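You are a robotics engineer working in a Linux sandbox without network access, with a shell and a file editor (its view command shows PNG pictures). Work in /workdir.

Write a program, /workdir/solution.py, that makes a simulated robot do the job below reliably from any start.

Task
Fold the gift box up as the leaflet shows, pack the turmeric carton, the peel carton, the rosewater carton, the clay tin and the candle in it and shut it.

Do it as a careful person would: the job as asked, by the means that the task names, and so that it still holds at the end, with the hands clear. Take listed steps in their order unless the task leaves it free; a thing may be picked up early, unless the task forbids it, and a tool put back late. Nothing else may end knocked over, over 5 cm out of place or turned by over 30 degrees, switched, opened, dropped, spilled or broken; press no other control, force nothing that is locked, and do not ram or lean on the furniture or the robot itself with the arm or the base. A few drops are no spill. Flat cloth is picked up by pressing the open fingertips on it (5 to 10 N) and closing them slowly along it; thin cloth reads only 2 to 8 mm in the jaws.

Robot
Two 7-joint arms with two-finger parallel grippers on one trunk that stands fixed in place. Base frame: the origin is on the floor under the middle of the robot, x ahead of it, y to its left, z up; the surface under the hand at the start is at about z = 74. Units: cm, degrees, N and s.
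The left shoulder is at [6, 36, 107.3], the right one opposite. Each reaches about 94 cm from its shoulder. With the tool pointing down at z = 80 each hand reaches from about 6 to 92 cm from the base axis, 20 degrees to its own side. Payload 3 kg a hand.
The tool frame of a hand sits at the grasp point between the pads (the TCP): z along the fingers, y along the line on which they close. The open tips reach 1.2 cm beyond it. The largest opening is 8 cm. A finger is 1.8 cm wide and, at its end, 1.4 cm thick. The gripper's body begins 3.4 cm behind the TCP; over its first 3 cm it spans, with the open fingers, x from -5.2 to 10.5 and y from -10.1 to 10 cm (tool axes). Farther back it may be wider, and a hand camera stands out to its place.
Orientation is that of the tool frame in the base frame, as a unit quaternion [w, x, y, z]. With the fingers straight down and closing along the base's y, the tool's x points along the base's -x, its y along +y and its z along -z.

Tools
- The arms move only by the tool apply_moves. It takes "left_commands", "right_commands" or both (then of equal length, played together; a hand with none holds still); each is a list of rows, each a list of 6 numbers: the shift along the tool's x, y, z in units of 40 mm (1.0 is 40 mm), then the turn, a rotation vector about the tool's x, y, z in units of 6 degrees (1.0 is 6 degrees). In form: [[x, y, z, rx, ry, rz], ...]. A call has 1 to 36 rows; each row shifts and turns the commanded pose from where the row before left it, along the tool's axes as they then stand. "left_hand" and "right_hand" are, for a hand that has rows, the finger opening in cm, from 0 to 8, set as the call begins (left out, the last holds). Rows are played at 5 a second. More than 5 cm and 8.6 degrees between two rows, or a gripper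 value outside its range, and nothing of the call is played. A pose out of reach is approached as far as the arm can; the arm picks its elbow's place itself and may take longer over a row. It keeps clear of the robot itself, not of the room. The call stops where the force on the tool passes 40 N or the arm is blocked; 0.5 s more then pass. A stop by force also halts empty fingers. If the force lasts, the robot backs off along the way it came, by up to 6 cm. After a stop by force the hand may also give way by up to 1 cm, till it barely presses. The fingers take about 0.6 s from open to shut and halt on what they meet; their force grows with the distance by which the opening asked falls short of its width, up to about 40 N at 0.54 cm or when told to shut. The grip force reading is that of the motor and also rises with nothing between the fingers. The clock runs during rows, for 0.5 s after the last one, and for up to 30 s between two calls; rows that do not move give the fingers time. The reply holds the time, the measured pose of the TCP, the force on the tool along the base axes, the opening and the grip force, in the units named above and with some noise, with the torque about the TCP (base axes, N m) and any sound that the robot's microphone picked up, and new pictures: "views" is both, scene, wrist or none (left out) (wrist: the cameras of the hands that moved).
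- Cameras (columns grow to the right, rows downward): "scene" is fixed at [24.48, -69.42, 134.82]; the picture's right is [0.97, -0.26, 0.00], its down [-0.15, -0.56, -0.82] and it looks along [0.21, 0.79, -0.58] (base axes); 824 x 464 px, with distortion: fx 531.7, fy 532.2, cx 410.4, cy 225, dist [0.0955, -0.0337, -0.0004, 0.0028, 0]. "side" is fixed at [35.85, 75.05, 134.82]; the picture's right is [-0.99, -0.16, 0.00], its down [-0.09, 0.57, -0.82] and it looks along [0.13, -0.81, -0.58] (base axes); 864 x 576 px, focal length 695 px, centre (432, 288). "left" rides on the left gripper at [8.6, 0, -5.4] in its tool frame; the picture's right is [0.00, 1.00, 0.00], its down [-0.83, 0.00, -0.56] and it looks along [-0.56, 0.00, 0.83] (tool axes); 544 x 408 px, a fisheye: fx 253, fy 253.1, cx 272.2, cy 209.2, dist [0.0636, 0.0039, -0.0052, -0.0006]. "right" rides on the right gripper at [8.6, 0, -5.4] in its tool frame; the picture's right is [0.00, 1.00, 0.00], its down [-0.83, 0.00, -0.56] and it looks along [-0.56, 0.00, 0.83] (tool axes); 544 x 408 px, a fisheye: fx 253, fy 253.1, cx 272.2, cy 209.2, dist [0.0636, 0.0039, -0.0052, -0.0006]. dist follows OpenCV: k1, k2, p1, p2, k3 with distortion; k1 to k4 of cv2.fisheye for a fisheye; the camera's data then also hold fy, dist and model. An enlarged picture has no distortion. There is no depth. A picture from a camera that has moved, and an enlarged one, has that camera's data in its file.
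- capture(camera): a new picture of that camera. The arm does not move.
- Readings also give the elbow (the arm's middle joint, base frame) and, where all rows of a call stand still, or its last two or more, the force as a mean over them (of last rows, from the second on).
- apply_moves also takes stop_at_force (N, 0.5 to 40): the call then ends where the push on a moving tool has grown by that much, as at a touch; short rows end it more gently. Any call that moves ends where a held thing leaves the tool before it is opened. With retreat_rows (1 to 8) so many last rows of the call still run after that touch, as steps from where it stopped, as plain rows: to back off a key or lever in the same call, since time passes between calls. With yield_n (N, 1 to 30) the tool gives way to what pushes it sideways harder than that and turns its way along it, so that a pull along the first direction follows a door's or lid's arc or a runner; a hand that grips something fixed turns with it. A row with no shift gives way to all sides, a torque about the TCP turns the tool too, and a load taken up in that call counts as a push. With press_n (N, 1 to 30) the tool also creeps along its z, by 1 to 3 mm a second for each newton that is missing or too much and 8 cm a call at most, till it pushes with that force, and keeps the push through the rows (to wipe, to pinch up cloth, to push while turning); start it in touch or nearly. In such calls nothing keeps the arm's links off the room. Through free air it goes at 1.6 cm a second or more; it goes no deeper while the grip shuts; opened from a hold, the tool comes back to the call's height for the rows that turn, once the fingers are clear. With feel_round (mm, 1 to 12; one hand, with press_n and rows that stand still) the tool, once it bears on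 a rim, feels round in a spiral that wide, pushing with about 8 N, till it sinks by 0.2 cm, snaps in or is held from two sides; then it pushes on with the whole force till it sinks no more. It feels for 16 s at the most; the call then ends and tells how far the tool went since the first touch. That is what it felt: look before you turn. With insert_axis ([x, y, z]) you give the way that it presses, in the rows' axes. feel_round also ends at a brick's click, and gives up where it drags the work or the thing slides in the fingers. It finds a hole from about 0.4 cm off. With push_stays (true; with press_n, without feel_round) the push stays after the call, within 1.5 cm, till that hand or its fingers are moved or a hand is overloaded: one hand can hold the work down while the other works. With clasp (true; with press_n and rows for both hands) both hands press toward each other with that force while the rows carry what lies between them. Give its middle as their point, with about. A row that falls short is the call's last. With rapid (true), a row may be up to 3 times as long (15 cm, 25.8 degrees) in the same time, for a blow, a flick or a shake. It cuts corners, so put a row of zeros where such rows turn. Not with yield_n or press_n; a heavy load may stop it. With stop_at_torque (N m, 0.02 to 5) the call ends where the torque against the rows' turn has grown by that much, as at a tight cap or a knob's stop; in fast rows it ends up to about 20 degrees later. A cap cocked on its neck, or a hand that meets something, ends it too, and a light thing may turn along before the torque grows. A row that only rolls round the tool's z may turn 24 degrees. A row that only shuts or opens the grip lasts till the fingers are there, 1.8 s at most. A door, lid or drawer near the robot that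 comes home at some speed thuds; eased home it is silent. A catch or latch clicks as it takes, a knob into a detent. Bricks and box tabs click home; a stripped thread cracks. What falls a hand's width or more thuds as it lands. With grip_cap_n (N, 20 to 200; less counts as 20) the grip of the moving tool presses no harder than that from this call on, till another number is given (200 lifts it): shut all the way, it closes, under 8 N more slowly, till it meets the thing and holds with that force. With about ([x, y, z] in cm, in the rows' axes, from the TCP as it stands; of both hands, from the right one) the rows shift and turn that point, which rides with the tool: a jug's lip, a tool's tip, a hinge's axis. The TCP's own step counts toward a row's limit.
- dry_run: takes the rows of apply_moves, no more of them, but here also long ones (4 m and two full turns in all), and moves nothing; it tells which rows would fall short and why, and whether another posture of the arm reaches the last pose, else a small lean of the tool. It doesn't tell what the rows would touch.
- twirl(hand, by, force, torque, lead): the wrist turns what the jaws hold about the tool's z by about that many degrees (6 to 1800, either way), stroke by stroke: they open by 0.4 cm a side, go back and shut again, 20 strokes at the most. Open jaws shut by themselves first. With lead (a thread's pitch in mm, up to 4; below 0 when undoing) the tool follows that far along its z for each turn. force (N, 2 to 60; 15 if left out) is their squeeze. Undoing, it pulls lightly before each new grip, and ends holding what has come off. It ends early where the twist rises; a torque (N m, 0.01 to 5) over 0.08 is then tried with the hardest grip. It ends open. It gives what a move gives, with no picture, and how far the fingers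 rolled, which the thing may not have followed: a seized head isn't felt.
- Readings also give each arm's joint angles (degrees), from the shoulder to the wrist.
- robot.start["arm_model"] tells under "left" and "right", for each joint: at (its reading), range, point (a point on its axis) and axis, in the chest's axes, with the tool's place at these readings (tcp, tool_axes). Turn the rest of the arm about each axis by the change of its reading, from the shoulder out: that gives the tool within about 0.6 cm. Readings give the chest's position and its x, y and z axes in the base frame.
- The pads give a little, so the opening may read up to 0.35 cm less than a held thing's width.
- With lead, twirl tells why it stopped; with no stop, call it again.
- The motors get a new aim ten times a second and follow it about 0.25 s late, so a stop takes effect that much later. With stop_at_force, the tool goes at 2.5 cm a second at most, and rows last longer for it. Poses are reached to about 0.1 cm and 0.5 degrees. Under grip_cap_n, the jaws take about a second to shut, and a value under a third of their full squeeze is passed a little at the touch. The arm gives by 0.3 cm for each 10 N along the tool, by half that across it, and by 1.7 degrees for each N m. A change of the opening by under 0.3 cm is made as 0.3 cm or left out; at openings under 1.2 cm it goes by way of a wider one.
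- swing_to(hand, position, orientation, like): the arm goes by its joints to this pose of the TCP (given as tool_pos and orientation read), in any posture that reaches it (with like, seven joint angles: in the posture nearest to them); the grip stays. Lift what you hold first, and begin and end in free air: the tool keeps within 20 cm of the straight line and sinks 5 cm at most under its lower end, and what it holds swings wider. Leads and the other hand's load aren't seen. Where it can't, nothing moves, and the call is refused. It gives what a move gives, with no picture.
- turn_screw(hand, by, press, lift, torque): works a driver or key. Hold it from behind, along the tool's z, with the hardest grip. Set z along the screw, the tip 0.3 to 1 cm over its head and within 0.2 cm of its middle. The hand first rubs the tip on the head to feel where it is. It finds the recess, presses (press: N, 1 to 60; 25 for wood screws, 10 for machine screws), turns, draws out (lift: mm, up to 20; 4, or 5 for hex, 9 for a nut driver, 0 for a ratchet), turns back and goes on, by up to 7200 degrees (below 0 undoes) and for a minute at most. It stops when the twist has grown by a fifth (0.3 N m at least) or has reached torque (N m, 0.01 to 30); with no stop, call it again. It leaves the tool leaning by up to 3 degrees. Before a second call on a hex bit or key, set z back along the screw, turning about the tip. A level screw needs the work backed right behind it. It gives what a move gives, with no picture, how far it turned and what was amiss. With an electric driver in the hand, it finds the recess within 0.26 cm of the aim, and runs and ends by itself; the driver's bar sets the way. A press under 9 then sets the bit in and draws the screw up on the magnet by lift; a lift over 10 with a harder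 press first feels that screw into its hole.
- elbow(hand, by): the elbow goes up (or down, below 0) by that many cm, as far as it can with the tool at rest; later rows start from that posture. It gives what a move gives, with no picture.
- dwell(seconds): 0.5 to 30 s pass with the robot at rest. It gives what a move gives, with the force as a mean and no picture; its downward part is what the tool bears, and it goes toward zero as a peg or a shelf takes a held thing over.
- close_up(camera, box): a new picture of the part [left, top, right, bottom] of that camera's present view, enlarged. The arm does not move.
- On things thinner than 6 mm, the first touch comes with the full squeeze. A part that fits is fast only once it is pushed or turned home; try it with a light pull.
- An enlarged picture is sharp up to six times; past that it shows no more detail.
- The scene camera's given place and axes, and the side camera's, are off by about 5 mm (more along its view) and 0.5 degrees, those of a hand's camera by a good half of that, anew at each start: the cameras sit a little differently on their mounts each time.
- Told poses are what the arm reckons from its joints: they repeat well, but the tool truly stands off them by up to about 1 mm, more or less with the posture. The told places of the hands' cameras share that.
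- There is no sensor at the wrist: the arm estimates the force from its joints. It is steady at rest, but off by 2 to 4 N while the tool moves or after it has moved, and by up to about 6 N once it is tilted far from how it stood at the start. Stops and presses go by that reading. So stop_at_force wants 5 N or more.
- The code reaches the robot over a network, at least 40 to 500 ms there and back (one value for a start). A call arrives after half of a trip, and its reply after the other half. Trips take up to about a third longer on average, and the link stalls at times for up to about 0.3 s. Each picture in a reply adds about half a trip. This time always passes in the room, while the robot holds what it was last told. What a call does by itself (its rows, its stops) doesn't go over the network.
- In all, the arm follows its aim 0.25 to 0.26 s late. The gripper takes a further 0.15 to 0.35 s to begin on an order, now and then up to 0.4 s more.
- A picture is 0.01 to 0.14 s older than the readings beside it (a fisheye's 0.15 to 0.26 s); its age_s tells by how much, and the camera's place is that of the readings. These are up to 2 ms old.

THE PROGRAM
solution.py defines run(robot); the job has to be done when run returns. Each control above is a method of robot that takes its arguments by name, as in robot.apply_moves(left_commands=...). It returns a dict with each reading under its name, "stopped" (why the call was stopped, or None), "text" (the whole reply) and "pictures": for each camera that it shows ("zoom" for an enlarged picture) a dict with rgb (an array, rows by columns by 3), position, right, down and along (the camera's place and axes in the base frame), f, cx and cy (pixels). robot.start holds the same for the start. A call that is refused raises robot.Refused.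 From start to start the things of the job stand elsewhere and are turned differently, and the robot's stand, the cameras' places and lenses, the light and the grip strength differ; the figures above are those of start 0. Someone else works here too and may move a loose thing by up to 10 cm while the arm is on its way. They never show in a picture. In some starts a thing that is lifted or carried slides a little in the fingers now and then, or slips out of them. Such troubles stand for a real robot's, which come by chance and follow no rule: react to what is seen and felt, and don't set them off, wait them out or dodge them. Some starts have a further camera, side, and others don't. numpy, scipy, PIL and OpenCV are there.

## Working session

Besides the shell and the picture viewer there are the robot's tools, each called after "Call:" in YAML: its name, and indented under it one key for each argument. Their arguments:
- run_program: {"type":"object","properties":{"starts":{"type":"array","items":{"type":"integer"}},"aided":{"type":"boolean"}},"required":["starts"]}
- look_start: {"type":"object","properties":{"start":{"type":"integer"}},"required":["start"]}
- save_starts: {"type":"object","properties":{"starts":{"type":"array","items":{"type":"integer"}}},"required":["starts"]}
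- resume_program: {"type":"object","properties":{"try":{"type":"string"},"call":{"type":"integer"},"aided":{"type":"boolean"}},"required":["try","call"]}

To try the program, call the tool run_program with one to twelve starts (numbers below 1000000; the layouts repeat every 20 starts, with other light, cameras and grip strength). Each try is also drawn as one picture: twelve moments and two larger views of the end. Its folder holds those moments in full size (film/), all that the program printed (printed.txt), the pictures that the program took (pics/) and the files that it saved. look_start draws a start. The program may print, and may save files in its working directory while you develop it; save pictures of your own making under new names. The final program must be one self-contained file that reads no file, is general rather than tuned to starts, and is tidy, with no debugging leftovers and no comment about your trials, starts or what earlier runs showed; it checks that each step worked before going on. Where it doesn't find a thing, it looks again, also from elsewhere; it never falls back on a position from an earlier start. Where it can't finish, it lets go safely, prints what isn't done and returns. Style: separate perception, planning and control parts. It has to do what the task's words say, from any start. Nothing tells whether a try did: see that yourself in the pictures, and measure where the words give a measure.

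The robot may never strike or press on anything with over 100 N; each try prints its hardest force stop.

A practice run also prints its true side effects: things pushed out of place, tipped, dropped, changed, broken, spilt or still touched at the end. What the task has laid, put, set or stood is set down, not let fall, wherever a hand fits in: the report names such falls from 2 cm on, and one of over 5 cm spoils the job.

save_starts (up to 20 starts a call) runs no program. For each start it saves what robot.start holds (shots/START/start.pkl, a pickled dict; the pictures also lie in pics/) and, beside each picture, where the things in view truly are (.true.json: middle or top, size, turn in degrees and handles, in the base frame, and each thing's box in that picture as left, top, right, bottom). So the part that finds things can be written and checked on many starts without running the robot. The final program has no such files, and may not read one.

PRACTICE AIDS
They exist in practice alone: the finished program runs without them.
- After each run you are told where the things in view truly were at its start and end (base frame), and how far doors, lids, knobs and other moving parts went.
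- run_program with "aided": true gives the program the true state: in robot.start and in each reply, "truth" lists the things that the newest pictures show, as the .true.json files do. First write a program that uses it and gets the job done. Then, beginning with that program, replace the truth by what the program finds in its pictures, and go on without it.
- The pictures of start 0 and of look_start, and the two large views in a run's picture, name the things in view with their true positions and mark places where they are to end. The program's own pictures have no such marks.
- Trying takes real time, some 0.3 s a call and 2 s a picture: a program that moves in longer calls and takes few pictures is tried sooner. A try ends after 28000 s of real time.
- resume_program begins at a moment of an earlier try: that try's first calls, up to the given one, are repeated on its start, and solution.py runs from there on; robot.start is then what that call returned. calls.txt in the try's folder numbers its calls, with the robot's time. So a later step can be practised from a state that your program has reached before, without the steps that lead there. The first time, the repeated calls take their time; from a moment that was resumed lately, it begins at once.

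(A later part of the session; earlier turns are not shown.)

```bash
cd /workdir && wc -l src/*.py && cat src/e_job.py
```

```text
  154 src/a_head.py
  516 src/b_see.py
  476 src/c_plan.py
   98 src/d_arms.py
  631 src/e_job.py
 1875 total


class Job:
    """The steps of the task. Each looks at its result and raises Failed if it didn't work."""

    def __init__(self, robot):
        self.robot = robot
        self.arms, self.eyes = Arms(robot), Eyes(robot)
        self.set_by_hand = set()  # things that were laid flat by a hand and not touched since
        self.missed = []  # poses in which the fingers have failed to get a thing

    # ---- getting about and looking

    def travel(self, goals, openings=(), lowest=9, rest=1):
        """Bring hands to poses by way of free air."""
        arms, obstacles, paths = self.arms, self.eyes.obstacles(self.arms.load), {}
        for s, goal in goals.items():
            boxes = hand_boxes(max(arms.opening(s), dict(openings).get(s, 0)))
            if arms.load:
                boxes = np.vstack([boxes, arms.load_box])
            paths[s] = route(s, arms.aim[s], goal, boxes, obstacles, lowest)
        arms.move_both(paths, openings, step=2.5 if arms.load else 4.2, twist=8.3, rest=rest)
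        for s, goal in goals.items():
            if np.linalg.norm(arms.give(s)) > 0.15:
                arms.aim[s] = arms.pose(s)
                arms.move(s, [goal], rest=2)
                if np.linalg.norm(arms.give(s)) > 0.3:
                    raise Failed(f"the {HAND[s]} hand did not reach its place")

    def reach(self, s, goal, opening=None, **options):
        self.travel({s: goal}, {} if opening is None else {s: opening}, **options)

    def views_from(self, goals):
        self.travel(goals, dict.fromkeys(goals, 8), rest=2)
        return [self.eyes.view(s) for s in goals]

    def spread_elbows(self):
        for s in HAND:
            self.arms.swivel(s, ELBOWS_OUT)

    def look_at_box(self, shapes=({},), u=4):
        """Lift both hands and measure the box, from other places if need be."""
        rounds = [{s: box_viewpoint(self.eyes.box, s, u) for s in HAND}]
        rounds += [{s: viewpoint(s, x, s * y, 32) for s in HAND} for x, y in ((45, 20), (52, 16))]
        for goals in rounds:
            try:
                views = self.views_from(goals)
                self.eyes.follow_box(views, shapes)
                self.eyes.follow_things(views)
                return
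            except Failed:
                self.let_go()
        raise Failed("the box was not found again")

    def check_box_stayed(self, s):
        if not self.eyes.box_stayed(self.eyes.view(s)):
            raise Failed("the box has been moved")

    def let_go(self):
        """Open the fingers a little and draw both hands back from whatever they touch."""
        arms = self.arms
        for s in HAND:
            pose = arms.pose(s)
            if pose[0][2] > TABLE_Z + 20:
                continue
            blocked = arms.move(s, [pose] * 4 + [backed_off(pose, 5)], arms.opening(s) + 1.5, step=1, feeling=True)
            if blocked and "body" in blocked:
                arms.move(s, [shifted(arms.aim[s], 6 * U - 3 * s * V + 2 * UP)], step=1, feeling=True)

    def persist(self, action, done, look, what, tries=4):
        """Repeat an action and look at its result until that is as wanted."""
        reason = "it did not take"
        for _ in range(tries):
            if done():
                return
            try:
                action()
            except Failed as failure:
                reason = str(failure)
                self.let_go()
            look()
        if not done():
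            raise Failed(f"{what}: {reason}")

    # ---- getting ready

    def survey(self):
        """Find the blank, the things and the bare table, and calibrate the cameras on the blank."""
        eyes, views = self.eyes, []
        rounds = [[(45, 26, 30, 90), (36, 20, 22, 10), (54, 20, 22, 170), (43, 14, 25, 90)],
                  [(40, 32, 26, 20), (56, 32, 26, 120)], [(45, 22, 38, 90)]]
        for places in rounds:
            for x, y, height, heading in places:
                views += self.views_from({s: viewpoint(s, x, s * y, height, heading) for s in HAND})
            if not eyes.find_blank(views):
                missing = ["flat blank"]
                continue
            missing = [thing.name for thing in THINGS if not eyes.find_thing(views, thing)]
            if not missing:
                eyes.map_table(views)
                return
        raise Failed("not found: " + ", ".join(missing))

    def make_room(self, margin):
        """Set aside each thing that lies where the box or the hands will be."""
        eyes = self.eyes
        distance = Eyes.distances(work_area(eyes.blank, eyes.box))
        for thing in THINGS:
            def out_of_the_way():
                return distance[Eyes.distances(thing_corners(thing, eyes.things[thing])) == 0].min() > margin

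            self.persist(lambda: self.set_aside(thing), out_of_the_way, lambda: self.search(thing),
                         f"setting the {thing.name} aside", 7)

    def place_blank(self):
        """Slide the flat blank to where the hands reach all round it."""
        arms, eyes = self.arms, self.eyes

        def in_place():
            shift, twist = eyes.box.offset(FOLDING_PLACE)
            return shift < 1.0 and twist < 2.5

        def slide():
            self.spread_elbows()
            paths = drag_paths(blank_way(eyes.box, FOLDING_PLACE, 50, 1.3))  # the card lags behind the fingers
            self.travel({s: drag_standby(s, paths[s][0]) for s in HAND}, dict.fromkeys(HAND, 0))
            self.travel({s: shifted(paths[s][0], 3 * UP) for s in HAND}, lowest=5, rest=2)
            self.check_box_stayed(1)
            arms.move_both({s: [shifted(paths[s][0], UP), paths[s][0]] for s in HAND}, step=0.5, rest=1)
            arms.move_both(paths, step=0.5)
            arms.move_both({s: [shifted(paths[s][-1], 2 * UP)] for s in HAND}, step=0.7)
            eyes.expect(blank_way(eyes.box, FOLDING_PLACE, 50)[-1])
            self.travel({s: drag_standby(s, paths[s][-1]) for s in HAND}, lowest=5)

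        def look():
            self.look_at_box()
            self.make_room(0)

        self.make_room(1)
        self.persist(slide, in_place, look, "placing the blank", 10)

    def clear_hand(self, s):
        pose = viewpoint(s, 44, s * 27, 23, tilt=10)
        if np.linalg.norm(self.arms.aim[s][0] - pose[0]) > 1:
            self.reach(s, pose)

    # ---- handling the things

    def inspect(self, thing, spot):
        """Look closely from several sides for a thing at a spot, and at what it may have knocked there."""
        eyes, s = self.eyes, side_of(Frame(*spot[:2], 0))
        self.clear_hand(-s)
        self.arms.swivel(s, 0)
        views = [self.views_from({s: pose})[0] for pose in close_viewpoints(s, spot, eyes.obstacles())]
        for other, place in eyes.things.items():
            if other != thing and np.linalg.norm(place.origin - spot) < 10 and not eyes.confirm_thing(views, other):
                eyes.measure_thing(views, other, place.origin)
        return eyes.measure_thing(views, thing, spot)

    def search(self, thing):
        """Find a thing again: where it was just set down, around its last place, then all over the table."""
        eyes, last = self.eyes, self.eyes.things[thing]
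        s = min(HAND, key=lambda side: np.linalg.norm(self.arms.aim[side][0] - last.origin))
        if thing in self.set_by_hand and eyes.confirm_thing([eyes.view(s)], thing):
            return
        self.look_at_box()
        s = side_of(last)
        self.clear_hand(-s)
        self.arms.swivel(s, 0)
        rounds = [{s: viewpoint(s, np.clip(last.x, 40, 58), last.y + s * 3, 22)}]
        rounds += [{side: viewpoint(side, x, side * y, 28) for side in HAND} for x, y in ((45, 15), (41, 30), (56, 28))]
        for goals in rounds:
            if any(self.inspect(thing, spot) for spot in eyes.glimpses(self.views_from(goals), thing)[:2]):
                return
        raise Failed(f"the {thing.name} was not found again")

    def pick(self, s, thing, grip):
        """Grip a thing after a close look at it; returns the width held."""
        arms, eyes = self.arms, self.eyes
        place = eyes.things[thing]
        self.set_by_hand.discard(thing)
        self.clear_hand(-s)
        arms.swivel(s, 0)
        above = raised(grip.pose, eyes.obstacles(), 4)
        self.reach(s, above, 8, rest=2)
        if not eyes.confirm_thing([eyes.view(s)], thing):
            raise Failed(f"the {thing.name} has been moved")
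        seen = eyes.things[thing]
        twist = 0 if thing.round or place.tip else wrap(seen.heading - place.heading)
        above, pose = (shifted(turned(old, place.origin, UP, twist), seen.origin - place.origin)
                       for old in (above, grip.pose))
        self.missed.append(pose)
        arms.move(s, [above], grip.opening, rest=3)
        arms.move(s, [pose], step=0.5, stop_at_force=7)
        width = arms.grip(s, 20)
        if not grip.width - 0.55 < width < grip.span + 0.55:
            raise Failed(f"the {thing.name} was not between the fingers")
        self.missed.clear()
        return width

    @contextlib.contextmanager
    def holding(self, s, thing, grip):
        """Lift a thing for the time of a block, and put it back where it lay if the block fails."""
        arms, eyes = self.arms, self.eyes
        width = self.pick(s, thing, grip)
        origin = arms.aim[s]
        corners = (thing_corners(thing, eyes.things[thing]) - origin[0]) @ origin[1]
        arms.load, arms.load_box = thing, np.ravel([corners.min(0), corners.max(0)], "F")
        try:
            arms.move(s, [shifted(origin, 2.6 * UP)], step=1)
            yield origin
        except Failed:
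            if arms.load and abs(arms.grip(s, 20) - width) < 0.55:
                self.set_down(s, origin, leeway=np.inf)
            elif arms.load:
                eyes.things[thing] = Frame(*arms.aim[s][0][:2], 0)
            raise
        finally:
            arms.load = None

    def set_down(self, s, goal, leeway=0.7):
        """Carry the held thing to a pose of the hand and lower it till it stands; then let go of it."""
        arms = self.arms
        width = arms.opening(s)
        self.reach(s, shifted(goal, max(2.6, 6.2 * self.eyes.in_box(goal[0])) * UP), lowest=4.4)
        stop = arms.move(s, [shifted(goal, -0.15 * UP)], step=0.4, rest=1, feeling=True, stop_at_force=6)
        pose = arms.aim[s]
        if pose[0][2] > goal[0][2] + leeway or arms.opening(s) < width - 0.55 or SLIPPED in (stop or ""):
            raise Failed(f"the {arms.load.name} did not come down in its place")
        arms.load = None
        arms.move(s, [pose] * 4 + [shifted(pose, 2.5 * UP), shifted(pose, 6.5 * UP)], width + 0.6, step=1.3)
        arms.move(s, [shifted(pose, 9 * UP)], 8, rest=2)

    def draw_free(self, s, thing):
        """Draw a hemmed-in thing, with the shut fingers on its top, to where they get round it."""
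        arms, eyes = self.arms, self.eyes
        pose, shift = freeing_path(s, thing, eyes.things[thing], eyes.obstacles(thing))
        self.set_by_hand.discard(thing)
        self.missed.clear()
        self.reach(s, raised(pose, eyes.obstacles(), 2), 0)
        arms.move(s, [shifted(pose, 0.4 * UP)], step=0.5, stop_at_force=7)
        arms.move(s, [arms.aim[s]] * 6 + [shifted(arms.aim[s], shift)], step=0.25, rest=2, press_n=5)
        arms.aim[s] = arms.pose(s)
        arms.move(s, [shifted(arms.aim[s], 6 * UP)], step=1.5)

    def set_aside(self, thing):
        """One attempt to lay a thing flat on a roomy spot outside the work area."""
        eyes = self.eyes
        place = eyes.things[thing]
        s = side_of(place)
        grip = best_grip(s, thing, place, eyes.obstacles(thing), True, self.missed)
        if grip.room < -0.15 or len(self.missed) > 2:
            self.draw_free(s, thing)
            return
        target = parking_place(eyes, thing, grip.pose)
        with self.holding(s, thing, grip) as pose:
            self.set_down(s, landing(thing, eyes.things[thing], pose, target.origin), leeway=1.5)
        eyes.things[thing] = target
        if not place.tip:
            self.set_by_hand.add(thing)

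    def put_in(self, thing):
        """One attempt to take a thing to its slot; it stays low till the box has been seen to be in place."""
        eyes = self.eyes
        place = eyes.things[thing]
        s = side_of(place)
        grip = None if place.tip else best_grip(s, thing, place, eyes.obstacles(thing), missed=self.missed)
        if not grip or grip.room < 0.1 or len(self.missed) > 1 or shoulder_distance(place.x, place.y) < CRAMPED:
            self.set_aside(thing)
            return
        with self.holding(s, thing, grip):
            if abs(eyes.box.local(place.origin)[1]) > 20:
                self.reach(s, (eyes.box.world((-1, s * 19, 4.7)), slot_grip(s, eyes.box, thing)[1]), lowest=4.4)
            view = eyes.view(-s)
            if not eyes.box_stayed(view):
                eyes.follow_box([view])
            self.set_down(s, slot_grip(s, eyes.box, thing))
        eyes.things[thing] = slot_of(eyes.box, thing)
        self.set_by_hand.add(thing)

    # ---- folding

    def hold_down(self, s, pose_at, opening, depth):
        """Press the card on the table with a hand, once a look has shown it still in place."""
        self.reach(s, pose_at(-2.5), opening, rest=2)
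        self.check_box_stayed(s)
        self.arms.move(s, [pose_at(0), pose_at(depth)], step=0.5, rest=1)

    def lift_edge(self, s, flap):
        """Work a flat panel's edge up from the table in strokes of the pad, each pressing on it firmly."""
        arms, depth = self.arms, 0.6
        self.reach(s, flap.pad(flap.width + 0.5, 2), Flap.OPENING)
        for top in (22, 34, 54):
            arms.move(s, flap.approach(depth), step=0.6, rest=1)
            while arms.give(s) @ flap.box.R @ flap.out < 0.42 and depth < 1.15:
                depth += 0.15
                arms.move(s, [flap.bite(depth)], rest=1)
            arms.move(s, flap.stroke(top, depth))
            arms.move(s, flap.release(top))
        flap.crease -= flap.out * max(0, depth - 0.7)  # the box has yielded by that much

    def push_over(self, s, flap, angle, top, seconds):
        """Push a panel that stands at an angle over to top, and hold it there for its crease to set."""
        arms = self.arms
        if angle < 60:
            self.reach(s, flap.knuckle(flap.width + 0.9, 2.5), 0, lowest=5)
            arms.move(s, [flap.knuckle(flap.width + 0.7, 0.6)] + flap.scoop(), step=0.6)
        else:
            self.reach(s, flap.knuckle(flap.width * cos(min(angle, 85)) + 1.5, flap.width - 1.2), 0)
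        arms.move(s, [flap.pushed_to(a) for a in np.linspace(80, top, math.ceil((top - 80) / 6) + 1)], step=0.6)
        if seconds:
            arms.wait(seconds)
        arms.move(s, [flap.pushed_to(a) for a in np.arange(top, 80, -14)] + [flap.knuckle(2.2, 5.5)], step=1.2)
< truncated lines 321-331 >
...depth), 8, 1.0)
            if angle < 18:
                self.lift_edge(s, flap)
            elif angle > 60:
                top = min(top + 10, 178)
            self.push_over(s, flap, angle, top, 6)
            eyes.state[crease] = 90

        def look():
            ears = [panel[0] for panel in PANELS if panel[1] == crease]  # the table bends them back
            self.look_at_box([{crease: angle, **dict.fromkeys(ears, -25 if angle > 80 else 0)}
                              for angle in (91, 70, 45, 22, 0)], 0.5 * u + 2)

        self.persist(fold, lambda: eyes.state[crease] > least, look, f"folding the {crease}")

    def fold_sides(self):
        for s in HAND:
            self.fold_flap(s, f"{HAND[s]} side", 0, HALF_V, SIDE_HEIGHT, 4.2, 155, 84)

    def fold_ear(self, s, end):
        arms, box = self.arms, self.eyes.box
        crease = f"{HAND[s]} {'front' if end < 0 else 'back'} ear"
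        first = self.eyes.state[crease]
        self.reach(s, ear_pose(box, s, end, first, 88, 6.2), 5)
        arms.move(s, [ear_pose(box, s, end, first, 88)], step=1.3)
        angles = [first] * 2 + list(np.linspace(first, 152, math.ceil((152 - first) / 8.3) + 1))
        arms.move(s, [ear_pose(box, s, end, angle) for angle in angles], 0.6, twist=8.5)
        arms.wait(4)
        arms.move(s, [ear_pose(box, s, end, angle) for angle in np.linspace(144, 89, 8)], twist=8.5)
        held = arms.grip(s, 20) > 0.15
        arms.move(s, [ear_pose(box, s, end, 89, 90)], twist=3)
        arms.move(s, [ear_pose(box, s, end, 89, 90)] * 4 + [ear_pose(box, s, end, 89, 90, 7)], 2.5, step=1.5)
        if not held:
            raise Failed(f"the {crease} was not between the fingers")
        self.eyes.state[crease] = 89

    def fold_ears(self):
        eyes = self.eyes
        for s in HAND:
            ears = {1: f"{HAND[s]} back ear", -1: f"{HAND[s]} front ear"}

            def fold():
                self.spread_elbows()
                self.hold_down(-s, lambda depth: fist_press(eyes.box, -s, 21.4, -s * 9.3, depth), 0, 0.6)
                for end, crease in ears.items():
                    if eyes.state[crease] < 70:
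                        self.fold_ear(s, end)

            def look():
                self.look_at_box([{f"{HAND[s]} side": 90, ears[1]: back, ears[-1]: front}
                                  for back, front in ((89, 89), (89, -20), (-20, 89), (-20, -20))])

            self.persist(fold, lambda: all(eyes.state[crease] > 70 for crease in ears.values()), look,
                         f"folding the {HAND[s]} ears")

    def take_left_side(self):
        arms, box, side = self.arms, self.eyes.box, np.clip(self.eyes.state["left side"], 75, 92)
        self.reach(1, side_grip(box, 1, side, 6.8), 4, rest=2)
        self.check_box_stayed(1)
        arms.move(1, [side_grip(box, 1, side, 2.4)], step=1.4)
        arms.move(1, [side_grip(box, 1, side, 2.4)] + [side_grip(box, 1, 89, 2.4)] * 3, 1.2)
        if arms.grip(1) < 0.15:
            raise Failed("the left side was not between the fingers")
        arms.move(1, [side_grip(box, 1, 89, 1.9)], step=0.3)

    def raise_front_wall(self):
        """The left hand tips the box, so that the right one gets under the wall's edge and lifts it."""
        arms, box = self.arms, self.eyes.box
        wall, angle = FrontWall(box, -1), self.eyes.state["front wall"]
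        self.spread_elbows()
        self.take_left_side()
        held = arms.aim[1]

        def tipped(deg):
            return turned(held, box.world((HALF_U, 0, 0)), box.R @ V, deg)

        arms.move(1, [tipped(max(0, 8 - 0.4 * angle))], twist=2)
        self.reach(-1, wall.pad(-11.8, 2.5), 8)
        arms.move(-1, [wall.pad(-11.3, 0.7), wall.pad(-9.7, 0.7)], step=0.5)
        arms.move_both({-1: [wall.lift(14), wall.lift(17)], 1: [tipped(2), held]}, step=0.3, twist=1.5)
        arms.move(-1, [wall.lift(a) for a in range(20, 91, 5)], step=0.7)
        arms.move(-1, [wall.lift(a) for a in range(80, 49, -10)] + [wall.pad(-10, 7), wall.pad(-10, 11)], step=1.5)
        self.eyes.state["front wall"] = 45
        self.release(1)

    def roll_front_wall(self):
        """The left hand holds a side while the right one rolls the wall over the ears and locks its tabs."""
        arms, state = self.arms, self.eyes.state
        wall = FrontWall(self.eyes.box, -1)
        angle, bend = state["front wall"], min(state["wall top"] + state["inner wall"], 90)
        self.spread_elbows()
        self.take_left_side()
        self.reach(-1, wall.roll(angle, bend, 1.8), wall.OPENING)
        arms.move(-1, [wall.roll(a, bend) for a in np.linspace(angle, 90, 9)], step=0.7)
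        arms.move(-1, [wall.roll(90, b) for b in np.linspace(bend, 90, 10)], step=0.4)
        arms.move(-1, [wall.push(4.2, 4.6)], step=0.3)
        arms.move(-1, [wall.push(4.1, 4.6, 3)] * 5, 3, step=0.3)
        self.release(1)
        self.clear_hand(1)
        arms.move(-1, [wall.clamp(3, 3, 8), wall.clamp(1.9, 3)], step=0.3, twist=2)
        self.lock_front_wall(wall)

    def lock_front_wall(self, wall):
        """Squeeze the inner wall against the outer one, then work its tabs into their slots under the palm."""
        arms, clicks = self.arms, self.arms.clicks
        for height in (0.8, 0.65, 0.9, 0.65):
            arms.move(-1, [wall.clamp(1.9, 2.8)] * 4 + [wall.clamp(height, 2.8)], 2.8, step=0.4)
            arms.move(-1, [wall.clamp(height + 0.25, 1.0)] * 6, 0, step=0.3, grip_cap_n=200)
            if arms.opening(-1) < 1.1:
                break
        if not 0.7 < arms.opening(-1) < 1.1:
            self.release(-1, 5)
            raise Failed("the inner wall did not come down")
        for depth in (0.1, 0.1, 0.2, 0.3, 0.4):
            arms.move(-1, [arms.aim[-1]] * 4 + [wall.clamp(-depth, 1.1)], 1.25, step=0.25, rest=3)
            if arms.clicks >= clicks + 2:
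                arms.move(-1, [wall.clamp(0.9, 1.1)], step=0.4)
                self.release(-1)
                return
            arms.grip(-1)
        raise Failed("the tabs did not click into their slots")

    def release(self, s, wider=2.5):
        """Let go of a wall and draw the fingers off it."""
        pose = self.arms.pose(s)
        self.arms.move(s, [pose] * 4 + [backed_off(pose, 5.5)], self.arms.opening(s) + wider, step=1.6)

    def fold_front(self):
        eyes = self.eyes

        def look(*shapes):
            self.look_at_box([dict(zip(("front wall", "wall top", "inner wall"), shape)) for shape in shapes], 0)

        self.persist(self.raise_front_wall, lambda: eyes.state["front wall"] > 25,
                     lambda: look((45, 0, 0), (20, 0, 0), (0, 0, 0), (30, 25, 0)), "raising the front wall")
        self.persist(self.roll_front_wall, lambda: eyes.state["front wall"] > 80,
                     lambda: look((90, 82, 98), (50, 45, 45), (50, 45, 0), (45, 0, 0)), "locking the front wall")

    def take_front_wall(self, s, height):
        box = self.eyes.box
        self.reach(s, front_grip(box, s, 7), 4, rest=2)
        self.check_box_stayed(s)
        self.arms.move(s, [front_grip(box, s, height)], step=1.5)
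        if not 0.7 < self.arms.grip(s) < 1.3:
            raise Failed("the front wall was not between the fingers")

    def move_tray(self, goal):
        """Slide the box to a frame by its front wall."""
        arms, eyes = self.arms, self.eyes

        def in_place():
            shift, twist = eyes.box.offset(goal)
            return shift < 1.2 and twist < 3

        def slide():
            self.spread_elbows()
            self.take_front_wall(-1, 2.7)
            there = front_grip(goal, -1, 2.7)
            arms.move(-1, [shifted(arms.aim[-1], 0.2 * UP), shifted(there, 0.2 * UP), there], step=1, twist=3)
            eyes.expect(goal)
            self.release(-1)

        self.persist(slide, in_place, lambda: self.look_at_box(u=9), "moving the box")

    def fold_wings(self):
        for s in HAND:
            self.fold_flap(s, f"{HAND[s]} wing", 21.3, WING_V, WING_WIDTH, 5, 165, 89)

    def raise_back_wall(self):
        """Stand the back wall up by the flap's edge, then bend the flap while lowering the lid again."""
        arms, box = self.arms, self.eyes.box
        lid, back = Lid(box, 1, 3), self.eyes.state["back wall"]
        self.spread_elbows()
        self.take_front_wall(-1, 2)
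        held = arms.aim[-1]

        def tipped(deg):
            return turned(held, box.world((-7.55, 0, 0)), box.R @ V, -deg)

        if back < 15:
            self.reach(1, lid.rear_pad((31, 2.5), 16), 8)
            arms.move(1, [lid.rear_pad((31, 0.5), 16)], step=0.6)
            arms.move(-1, [tipped(4.6)], twist=1.5)
            arms.move(1, [lid.rear_pad((29.35, 0.5), 16)], step=0.5)
            arms.move_both({1: [lid.lift_by_flap(5, 3), lid.lift_by_flap(7, 4)], -1: [tipped(2.3), held]}, step=0.5)
            back = 10
        else:
            self.reach(1, shifted(lid.lift_by_flap(back, self.eyes.state["lid"]), box.R @ U * 1.5), 8)
        arms.move(1, [lid.lift_by_flap(b, min(12, b / 2)) for b in np.linspace(back, 90, 21)], step=1.7)
        arms.move(1, [lid.flap_grip(90, 12, 0, 8)], twist=4)
        for opening in (6, 4, 2):
            arms.move(1, [lid.flap_grip(90, 12, 0, opening)], opening, step=1.2)
        arms.move(1, [lid.flap_grip(90, 12, 0)] * 3, 0.6)
        if arms.grip(1, 20) < 0.15:
            raise Failed("the flap was not between the fingers")
        arms.move(1, [lid.flap_grip(b, 15, np.interp(b, [10, 90], [101, 0])) for b in range(86, 9, -4)], rest=10)
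        arms.move(1, [lid.flap_grip(b, 15, flap) for b, flap in np.linspace((10, 101), (33, 58), 8)])
        self.eyes.state.update({"back wall": 38, "lid": 3, "flap": 56})
        self.release(1)
        self.release(-1)

    def fold_back(self):
        eyes = self.eyes

        def look():
            self.look_at_box([{"back wall": back, "lid": lid, "flap": flap}
                              for back, lid, flap in ((38, 3, 56), (40, 3, 0), (20, 0, 0), (0, 0, 0))], 9)

        self.persist(self.raise_back_wall, lambda: eyes.state["back wall"] > 20 and eyes.state["flap"] > 35, look,
                     "folding the back wall and the flap")

    # ---- packing and shutting

    def in_slot(self, thing):
        place = self.eyes.things[thing]
        shift, twist = place.offset(slot_of(self.eyes.box, thing))
        return thing in self.set_by_hand and not place.tip and shift < 0.5 and (thing.round or abs(wrap(twist, 180)) < 8)

    def pack(self, thing):
        """Put a thing in its slot. Should it fall on the way, those that it has knocked about are packed anew."""
        eyes, wanted, moved = self.eyes, THINGS[:THINGS.index(thing) + 1], thing

        def attempt():
            nonlocal moved
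            first, *others = (item for item in wanted if not self.in_slot(item))
            in_the_way = [item for item in others if eyes.in_box(eyes.things[item].origin)]
            moved = max(in_the_way, key=lambda item: thing_middle(item, eyes.things[item])[2], default=first)
            (self.set_aside if in_the_way else self.put_in)(moved)

        self.persist(attempt, lambda: all(map(self.in_slot, wanted)), lambda: self.search(moved),
                     f"packing the {thing.name}", 16)

    def check_contents(self):
        """See that the packed box stands ready to be shut, and that nothing is missing from it."""
        self.look_at_box(u=9)
        for thing in THINGS:
            if not self.eyes.in_box(self.eyes.things[thing].origin):
                self.pack(thing)
        self.move_tray(CLOSING_PLACE)

    def shut_lid(self):
        """The left hand braces the tray; the right one swings the lid over and tucks the flap in."""
        arms, box, state = self.arms, self.eyes.box, self.eyes.state
        lid, back, bend, flap = Lid(box, -1, -2.8), state["back wall"], state["lid"], state["flap"]
        self.spread_elbows()
        self.hold_down(1, lambda depth: brace_pose(box, 1, depth), 8, 1.05)
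        first = lid.swing(back - 2, bend + 1)
        self.reach(-1, shifted(first, box.R @ U * 1.5), 8)
        swing = [(b, max(bend, 10)) for b in np.arange(back - 2, 88, 4)] + [(90, l) for l in np.arange(max(bend, 12), 65, 4)]
        arms.move(-1, [first] + [lid.swing(*angles) for angles in swing], step=1.5)
        arms.move(-1, [lid.tuck(89, 156, flap - 2)], step=0.5)
        tuck = [(86, 156, f) for f in np.arange(flap + 2, 81, 4)] + [
            (85, 156, 85), (85, 156, 90), (85, 157, 95), (85, 158, 101),
            (86, 160, 101), (86, 162, 100), (86, 164, 97), (86, 166, 94), (86, 167.5, 92)]
        arms.move(-1, [lid.tuck(*angles) for angles in tuck], step=0.3)
        arms.move(-1, [lid.on_lid(87, 82, 7.6, 5)] + [lid.on_lid(88, l, 7.6, 7) for l in (84, 87, 90)], step=0.3, rest=1)
        arms.move(-1, [shifted(arms.aim[-1], 2 * UP)], step=0.4)
        arms.move(-1, [shifted(arms.aim[-1], 7 * UP)], step=1.5)
        state.update({"back wall": 88, "lid": 92, "flap": 88})

    def shut(self):
        eyes = self.eyes

        def is_shut():
            back, lid, flap = (eyes.state[crease] for crease in ("back wall", "lid", "flap"))
            return back > 80 and back + lid > 174 and flap > 75

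        def look():
            self.look_at_box([{"back wall": back, "lid": lid, "flap": flap}
                              for back, lid, flap in ((88, 92, 88), (80, 75, 70), (55, 45, 58), (45, 25, 58), (38, 3, 56))])

        self.persist(self.shut_lid, is_shut, look, "shutting the lid")

    def withdraw(self):
        self.travel({s: viewpoint(s, 48, s * 26, 28) for s in HAND})
        for s in HAND:
            self.arms.swivel(s, 0)

    def steps(self):
        """The whole job in order, as pairs of a description and a function."""
        return [
            ("find the blank and the things", self.survey),
            ("lay the blank ready", self.place_blank),
            ("fold the sides up", self.fold_sides),
            ("fold the ears in", self.fold_ears),
            ("roll and lock the front wall", self.fold_front),
            ("draw the box nearer", lambda: self.move_tray(LID_PLACE)),
            ("fold the wings", self.fold_wings),
            ("fold the back wall and the flap", self.fold_back),
            ("set the box ready for packing", lambda: self.move_tray(CLOSING_PLACE)),
            *[(f"pack the {thing.name}", lambda thing=thing: self.pack(thing)) for thing in THINGS],
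            ("check the packed box", self.check_contents),
            ("shut the lid", self.shut),
            ("take the hands away", self.withdraw),
        ]


def run(robot):
    job = Job(robot)
    steps = job.steps()
    for number, (_, step) in enumerate(steps):
        try:
            step()
        except (Failed, robot.Refused) as failure:
            job.let_go()
            print(f"Stopped: {failure}. Not done: " + "; ".join(what for what, _ in steps[number:]))
            return
    print("The box is folded, packed and shut.")
```

```bash
cd /workdir && cat src/a_head.py && cat src/d_arms.py
```

```text
"""Fold a die-cut gift box, pack five things into it and shut it.

Lengths are in cm, angles in degrees, forces in N. The box frame has its origin
on the table under the middle of the box's floor, u toward the lid, v to the
left of that and z up. A side s is +1 for the left and -1 for the right.
"""
import contextlib
import math
import re
from collections import namedtuple

import cv2
import numpy as np
from scipy import ndimage
from scipy.optimize import least_squares
from scipy.spatial.transform import Rotation

# ======================================================================= geometry

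TABLE_Z = 74.0
HAND = {1: "left", -1: "right"}
U, V, UP = np.eye(3)


class Failed(Exception):
    """A step did not work."""


def sin(deg):
    return math.sin(math.radians(deg))


def cos(deg):
    return math.cos(math.radians(deg))


def wrap(deg, period=360):
    return (deg + period / 2) % period - period / 2


def unit(vector):
    vector = np.asarray(vector, float)
    return vector / np.linalg.norm(vector)


def turn(axis, deg):
    """Rotation matrix about an axis."""
    return cv2.Rodrigues(unit(axis) * math.radians(deg))[0]


def rotation_vector(R):
    return np.degrees(Rotation.from_matrix(R).as_rotvec())


def axes(z, x):
    """Orientation with this z axis and the x axis nearest to x."""
    z = unit(z)
    x = unit(x - z * (x @ z))
    return np.column_stack([x, np.cross(z, x), z])


def lean(toward, deg):
    """Direction of fingers that point down while the wrist leans toward a side."""
    return -UP * cos(deg) - unit(toward) * sin(deg)


class Frame:
    """A place and heading on the table, and for what doesn't lie flat a tip about x and y."""

    def __init__(self, x, y, heading, z=TABLE_Z, *tip):
        self.x, self.y, self.heading, self.tip = x, y, wrap(heading), tip
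        self.origin = np.array([x, y, z], float)
        self.R = turn(UP, heading)
        if tip:
            self.R = cv2.Rodrigues(np.radians([*tip, 0]))[0] @ self.R

    def world(self, points):
        return self.origin + np.asarray(points, float) @ self.R.T

    def local(self, points):
        return (np.asarray(points, float) - self.origin) @ self.R

    def offset(self, other):
        """How far and by how many degrees another frame stands off this one."""
        return math.hypot(other.x - self.x, other.y - self.y), abs(wrap(other.heading - self.heading))

    def tool(self, point, fingers, closing, camera, spot=(0, 0, 1.2)):
        """Tool pose that puts a spot of the hand at a point of this frame.

        The fingers point along `fingers` and close along `closing`, the hand's
        camera stands on the side `camera`. The spot is measured from the TCP
        toward the camera, along `closing` and along the fingers.
        """
        z = unit(fingers)
        y = unit(closing - z * (closing @ z))
        x = np.cross(y, z)
        if x @ camera < 0:
            x = -x
        tcp = np.asarray(point, float) - spot[0] * x - spot[1] * y - spot[2] * z
        return self.world(tcp), axes(self.R @ z, self.R @ x)


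# The blank. Each panel: name, parent, a point of its crease, the direction in
# which it lies from the crease when flat, and its outline (u, v) when flat.
CARD = 0.3
HALF_U, HALF_V = 7.4, 8.15
SIDE_HEIGHT, EAR_U = 4.82, 7.06
BACK_HEIGHT, LID_LENGTH, FLAP_LENGTH = 4.8, 13.78, 4.0
WING_V, WING_WIDTH = 7.7, 4.05


def both_sides(half):
    return half + [(u, -v) for u, v in reversed(half)]


def side_panels(s):
    def on_side(outline):
        return [(u, s * v) for u, v in outline]

    name = HAND[s]
    return [
        (f"{name} side", "floor", (0, s * HALF_V), s * V,
         on_side([(-7.06, 8.15), (7.06, 8.15), (7.06, 12.97), (-7.06, 12.97)])),
        (f"{name} front ear", f"{name} side", (-EAR_U, 0), -U,
         on_side([(-7.06, 8.5), (-7.06, 12.77), (-11.0, 12.77), (-13.06, 11.77), (-13.06, 8.5)])),
        (f"{name} back ear", f"{name} side", (EAR_U, 0), U,
         on_side([(7.06, 8.5), (7.06, 12.77), (10.55, 12.77), (12.58, 11.77), (12.58, 8.5)])),
        (f"{name} wing", "lid", (0, s * WING_V), s * V,
         on_side([(12.7, 7.7), (13.2, 8.8), (14.0, 9.7), (15.1, 10.55), (17.2, 11.75), (23.8, 11.75), (25.3, 7.7)])),
    ]


PANELS = [
    ("floor", None, None, None, both_sides([(-7.4, 8.15), (7.4, 8.15)])),
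    ("front wall", "floor", (-7.4, 0), -U, both_sides([(-12.26, 8.2), (-7.4, 8.2)])),
    ("wall top", "front wall", (-12.26, 0), -U, both_sides([(-12.85, 7.9), (-12.26, 7.9)])),
    ("inner wall", "wall top", (-12.85, 0), -U,
     both_sides([(-17.45, 2.8), (-17.77, 3.1), (-17.77, 6.0), (-17.45, 6.3), (-17.45, 7.6), (-12.85, 7.9)])),
    ("back wall", "floor", (7.4, 0), U, both_sides([(7.4, 8.2), (12.2, 8.2)])),
    ("lid", "back wall", (12.2, 0), U, both_sides([(12.2, 7.8), (25.98, 7.8)])),
    ("flap", "lid", (25.98, 0), U, both_sides([(25.98, 7.3), (30.0, 6.1)])),
] + side_panels(1) + side_panels(-1)

# The things to pack, in their order. A slot is the place (u, v) in the box and
# the heading there of the thing's long side; the fingers close across that.
class Thing(namedtuple("Thing", "name length width height round hue saturation slot")):
    white = property(lambda self: self.saturation[0] == 0)
THINGS = [
    Thing("turmeric carton", 5.4, 3.6, 1.8, False, (12, 32.5), (0.45, 1), (-2.75, 3.05, 0)),
    Thing("peel carton", 5.0, 3.4, 1.8, False, (72, 140), (0.2, 1), (3.3, 3.05, 0)),
    Thing("rosewater carton", 6.2, 2.4, 1.8, False, (315, 368), (0.14, 0.62), (0.6, -3.0, 90)),
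    Thing("clay tin", 4.2, 4.2, 1.7, True, (0, 360), (0, 0.17), (-3.35, -2.9, 0)),
    Thing("candle", 3.7, 3.7, 1.6, True, (250, 305), (0.25, 1), (4.3, -2.9, 0)),
]


# ======================================================================== control

SLIPPED = "the held thing left the tool"


class Arms:
    """Plays paths on the two arms and keeps their readings."""

    def __init__(self, robot):
        self.robot, self.reading = robot, robot.start
        self.aim = {s: self.pose(s) for s in HAND}
        self.load = self.load_box = None  # the thing that is being carried, and its box in the tool frame
        self.clicks = 0

    def pose(self, s):
        w, x, y, z = self.reading[HAND[s] + "_orientation"]
        return np.array(self.reading[HAND[s] + "_tool_pos"], float), Rotation.from_quat([x, y, z, w]).as_matrix()

    def opening(self, s):
        return self.reading[HAND[s] + "_opening"]

    def give(self, s):
        """How far the tool has given way from its aim."""
        return self.pose(s)[0] - self.aim[s][0]

    def divide(self, paths, step, twist):
        """Cut the hands' paths into equally many rows that are no longer than step and twist."""
        rows = {s: [self.aim[s]] for s in paths}
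        for k in range(max(map(len, paths.values()))):
            legs = {}
            for s, path in paths.items():
                (start, first), (end, last) = rows[s][-1], path[min(k, len(path) - 1)]
                legs[s] = start, end - start, first, rotation_vector(first.T @ last)
            count = max(math.ceil(max(np.linalg.norm(shift) / step, np.linalg.norm(spin) / twist, 1) - 1e-6)
                        for _, shift, _, spin in legs.values())
            for s, (start, shift, first, spin) in legs.items():
                rows[s] += [(start + shift * share, first @ cv2.Rodrigues(np.radians(spin * share))[0])
                            for share in np.arange(1, count + 1) / count]
        return {s: poses[1:] for s, poses in rows.items()}

    def play(self, poses, **options):
        """Send one call; returns what went wrong in it, if anything."""
        for s in poses:
            rows = zip([self.aim[s]] + poses[s], poses[s])
            options[HAND[s] + "_commands"] = [
                [*((b[0] - a[0]) @ a[1] / 4).tolist(), *(rotation_vector(a[1].T @ b[1]) / 6).tolist()] for a, b in rows]
            self.aim[s] = poses[s][-1]
        self.reading = self.robot.apply_moves(**options)
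        self.clicks += self.reading["text"].count("click")
        stopped, short = self.reading["stopped"], re.search("out of reach.*", self.reading["text"])
        for s in HAND if stopped else poses if short else ():
            self.aim[s] = self.pose(s)
        return stopped or short and short[0]

    def move_both(self, paths, openings=(), step=3.0, twist=7.0, rest=0, feeling=False, **options):
        """Play paths together. A stop is a failure, unless feeling for it; then it is returned."""
        poses = {s: rows + [rows[-1]] * rest for s, rows in self.divide(paths, step, twist).items()}
        fingers = {HAND[s] + "_hand": float(np.clip(opening, 0, 8)) for s, opening in dict(openings).items()}
        while any(poses.values()):
            held = {s: [self.aim[s]] for s in HAND}
            trouble = self.play({s: rows[:36] for s, rows in poses.items()}, **fingers, **options)
            if trouble and SLIPPED in trouble and not self.load:  # card that slides between the fingers
                row = int(re.search(r"row (\d+)", trouble)[1]) if "row" in trouble else 1
                poses = self.divide({**held, **{s: rows[row - 1:] for s, rows in poses.items()}}, step, twist)
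            elif trouble and not feeling:
                raise Failed(f"a move was cut short ({trouble})")
            elif trouble:
                return trouble
            else:
                poses = {s: rows[36:] for s, rows in poses.items()}
            fingers = {}
        return None

    def move(self, s, path, opening=None, **options):
        return self.move_both({s: path}, {} if opening is None else {s: opening}, **options)

    def grip(self, s, force=200):
        """Shut the fingers where they are; returns the width of what they hold."""
        self.move(s, [self.aim[s]], 0, rest=6, grip_cap_n=force)
        return self.opening(s)

    def swivel(self, s, angle):
        """Swing the elbow outward by an angle from the upright; the hand must be in free air."""
        position, R = self.aim[s]
        like, joints = posture(angle, wrist_heading(s, R)), self.reading[HAND[s] + "_joint angles"]
        if abs(joints[2] - like[2]) < 25 and (angle == 0 or abs(joints[1] - like[1]) < 6):
            return
        if position[2] < TABLE_Z + 21:
            position = np.array([*position[:2], TABLE_Z + 23])
            self.move(s, [(position, R)])
        with contextlib.suppress(self.robot.Refused):
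            self.reading = self.robot.swing_to(hand=HAND[s], position=position.tolist(), like=like,
                                               orientation=np.roll(Rotation.from_matrix(R).as_quat(), 1).tolist())

    def wait(self, seconds):
        self.reading = self.robot.dwell(seconds=seconds)
```

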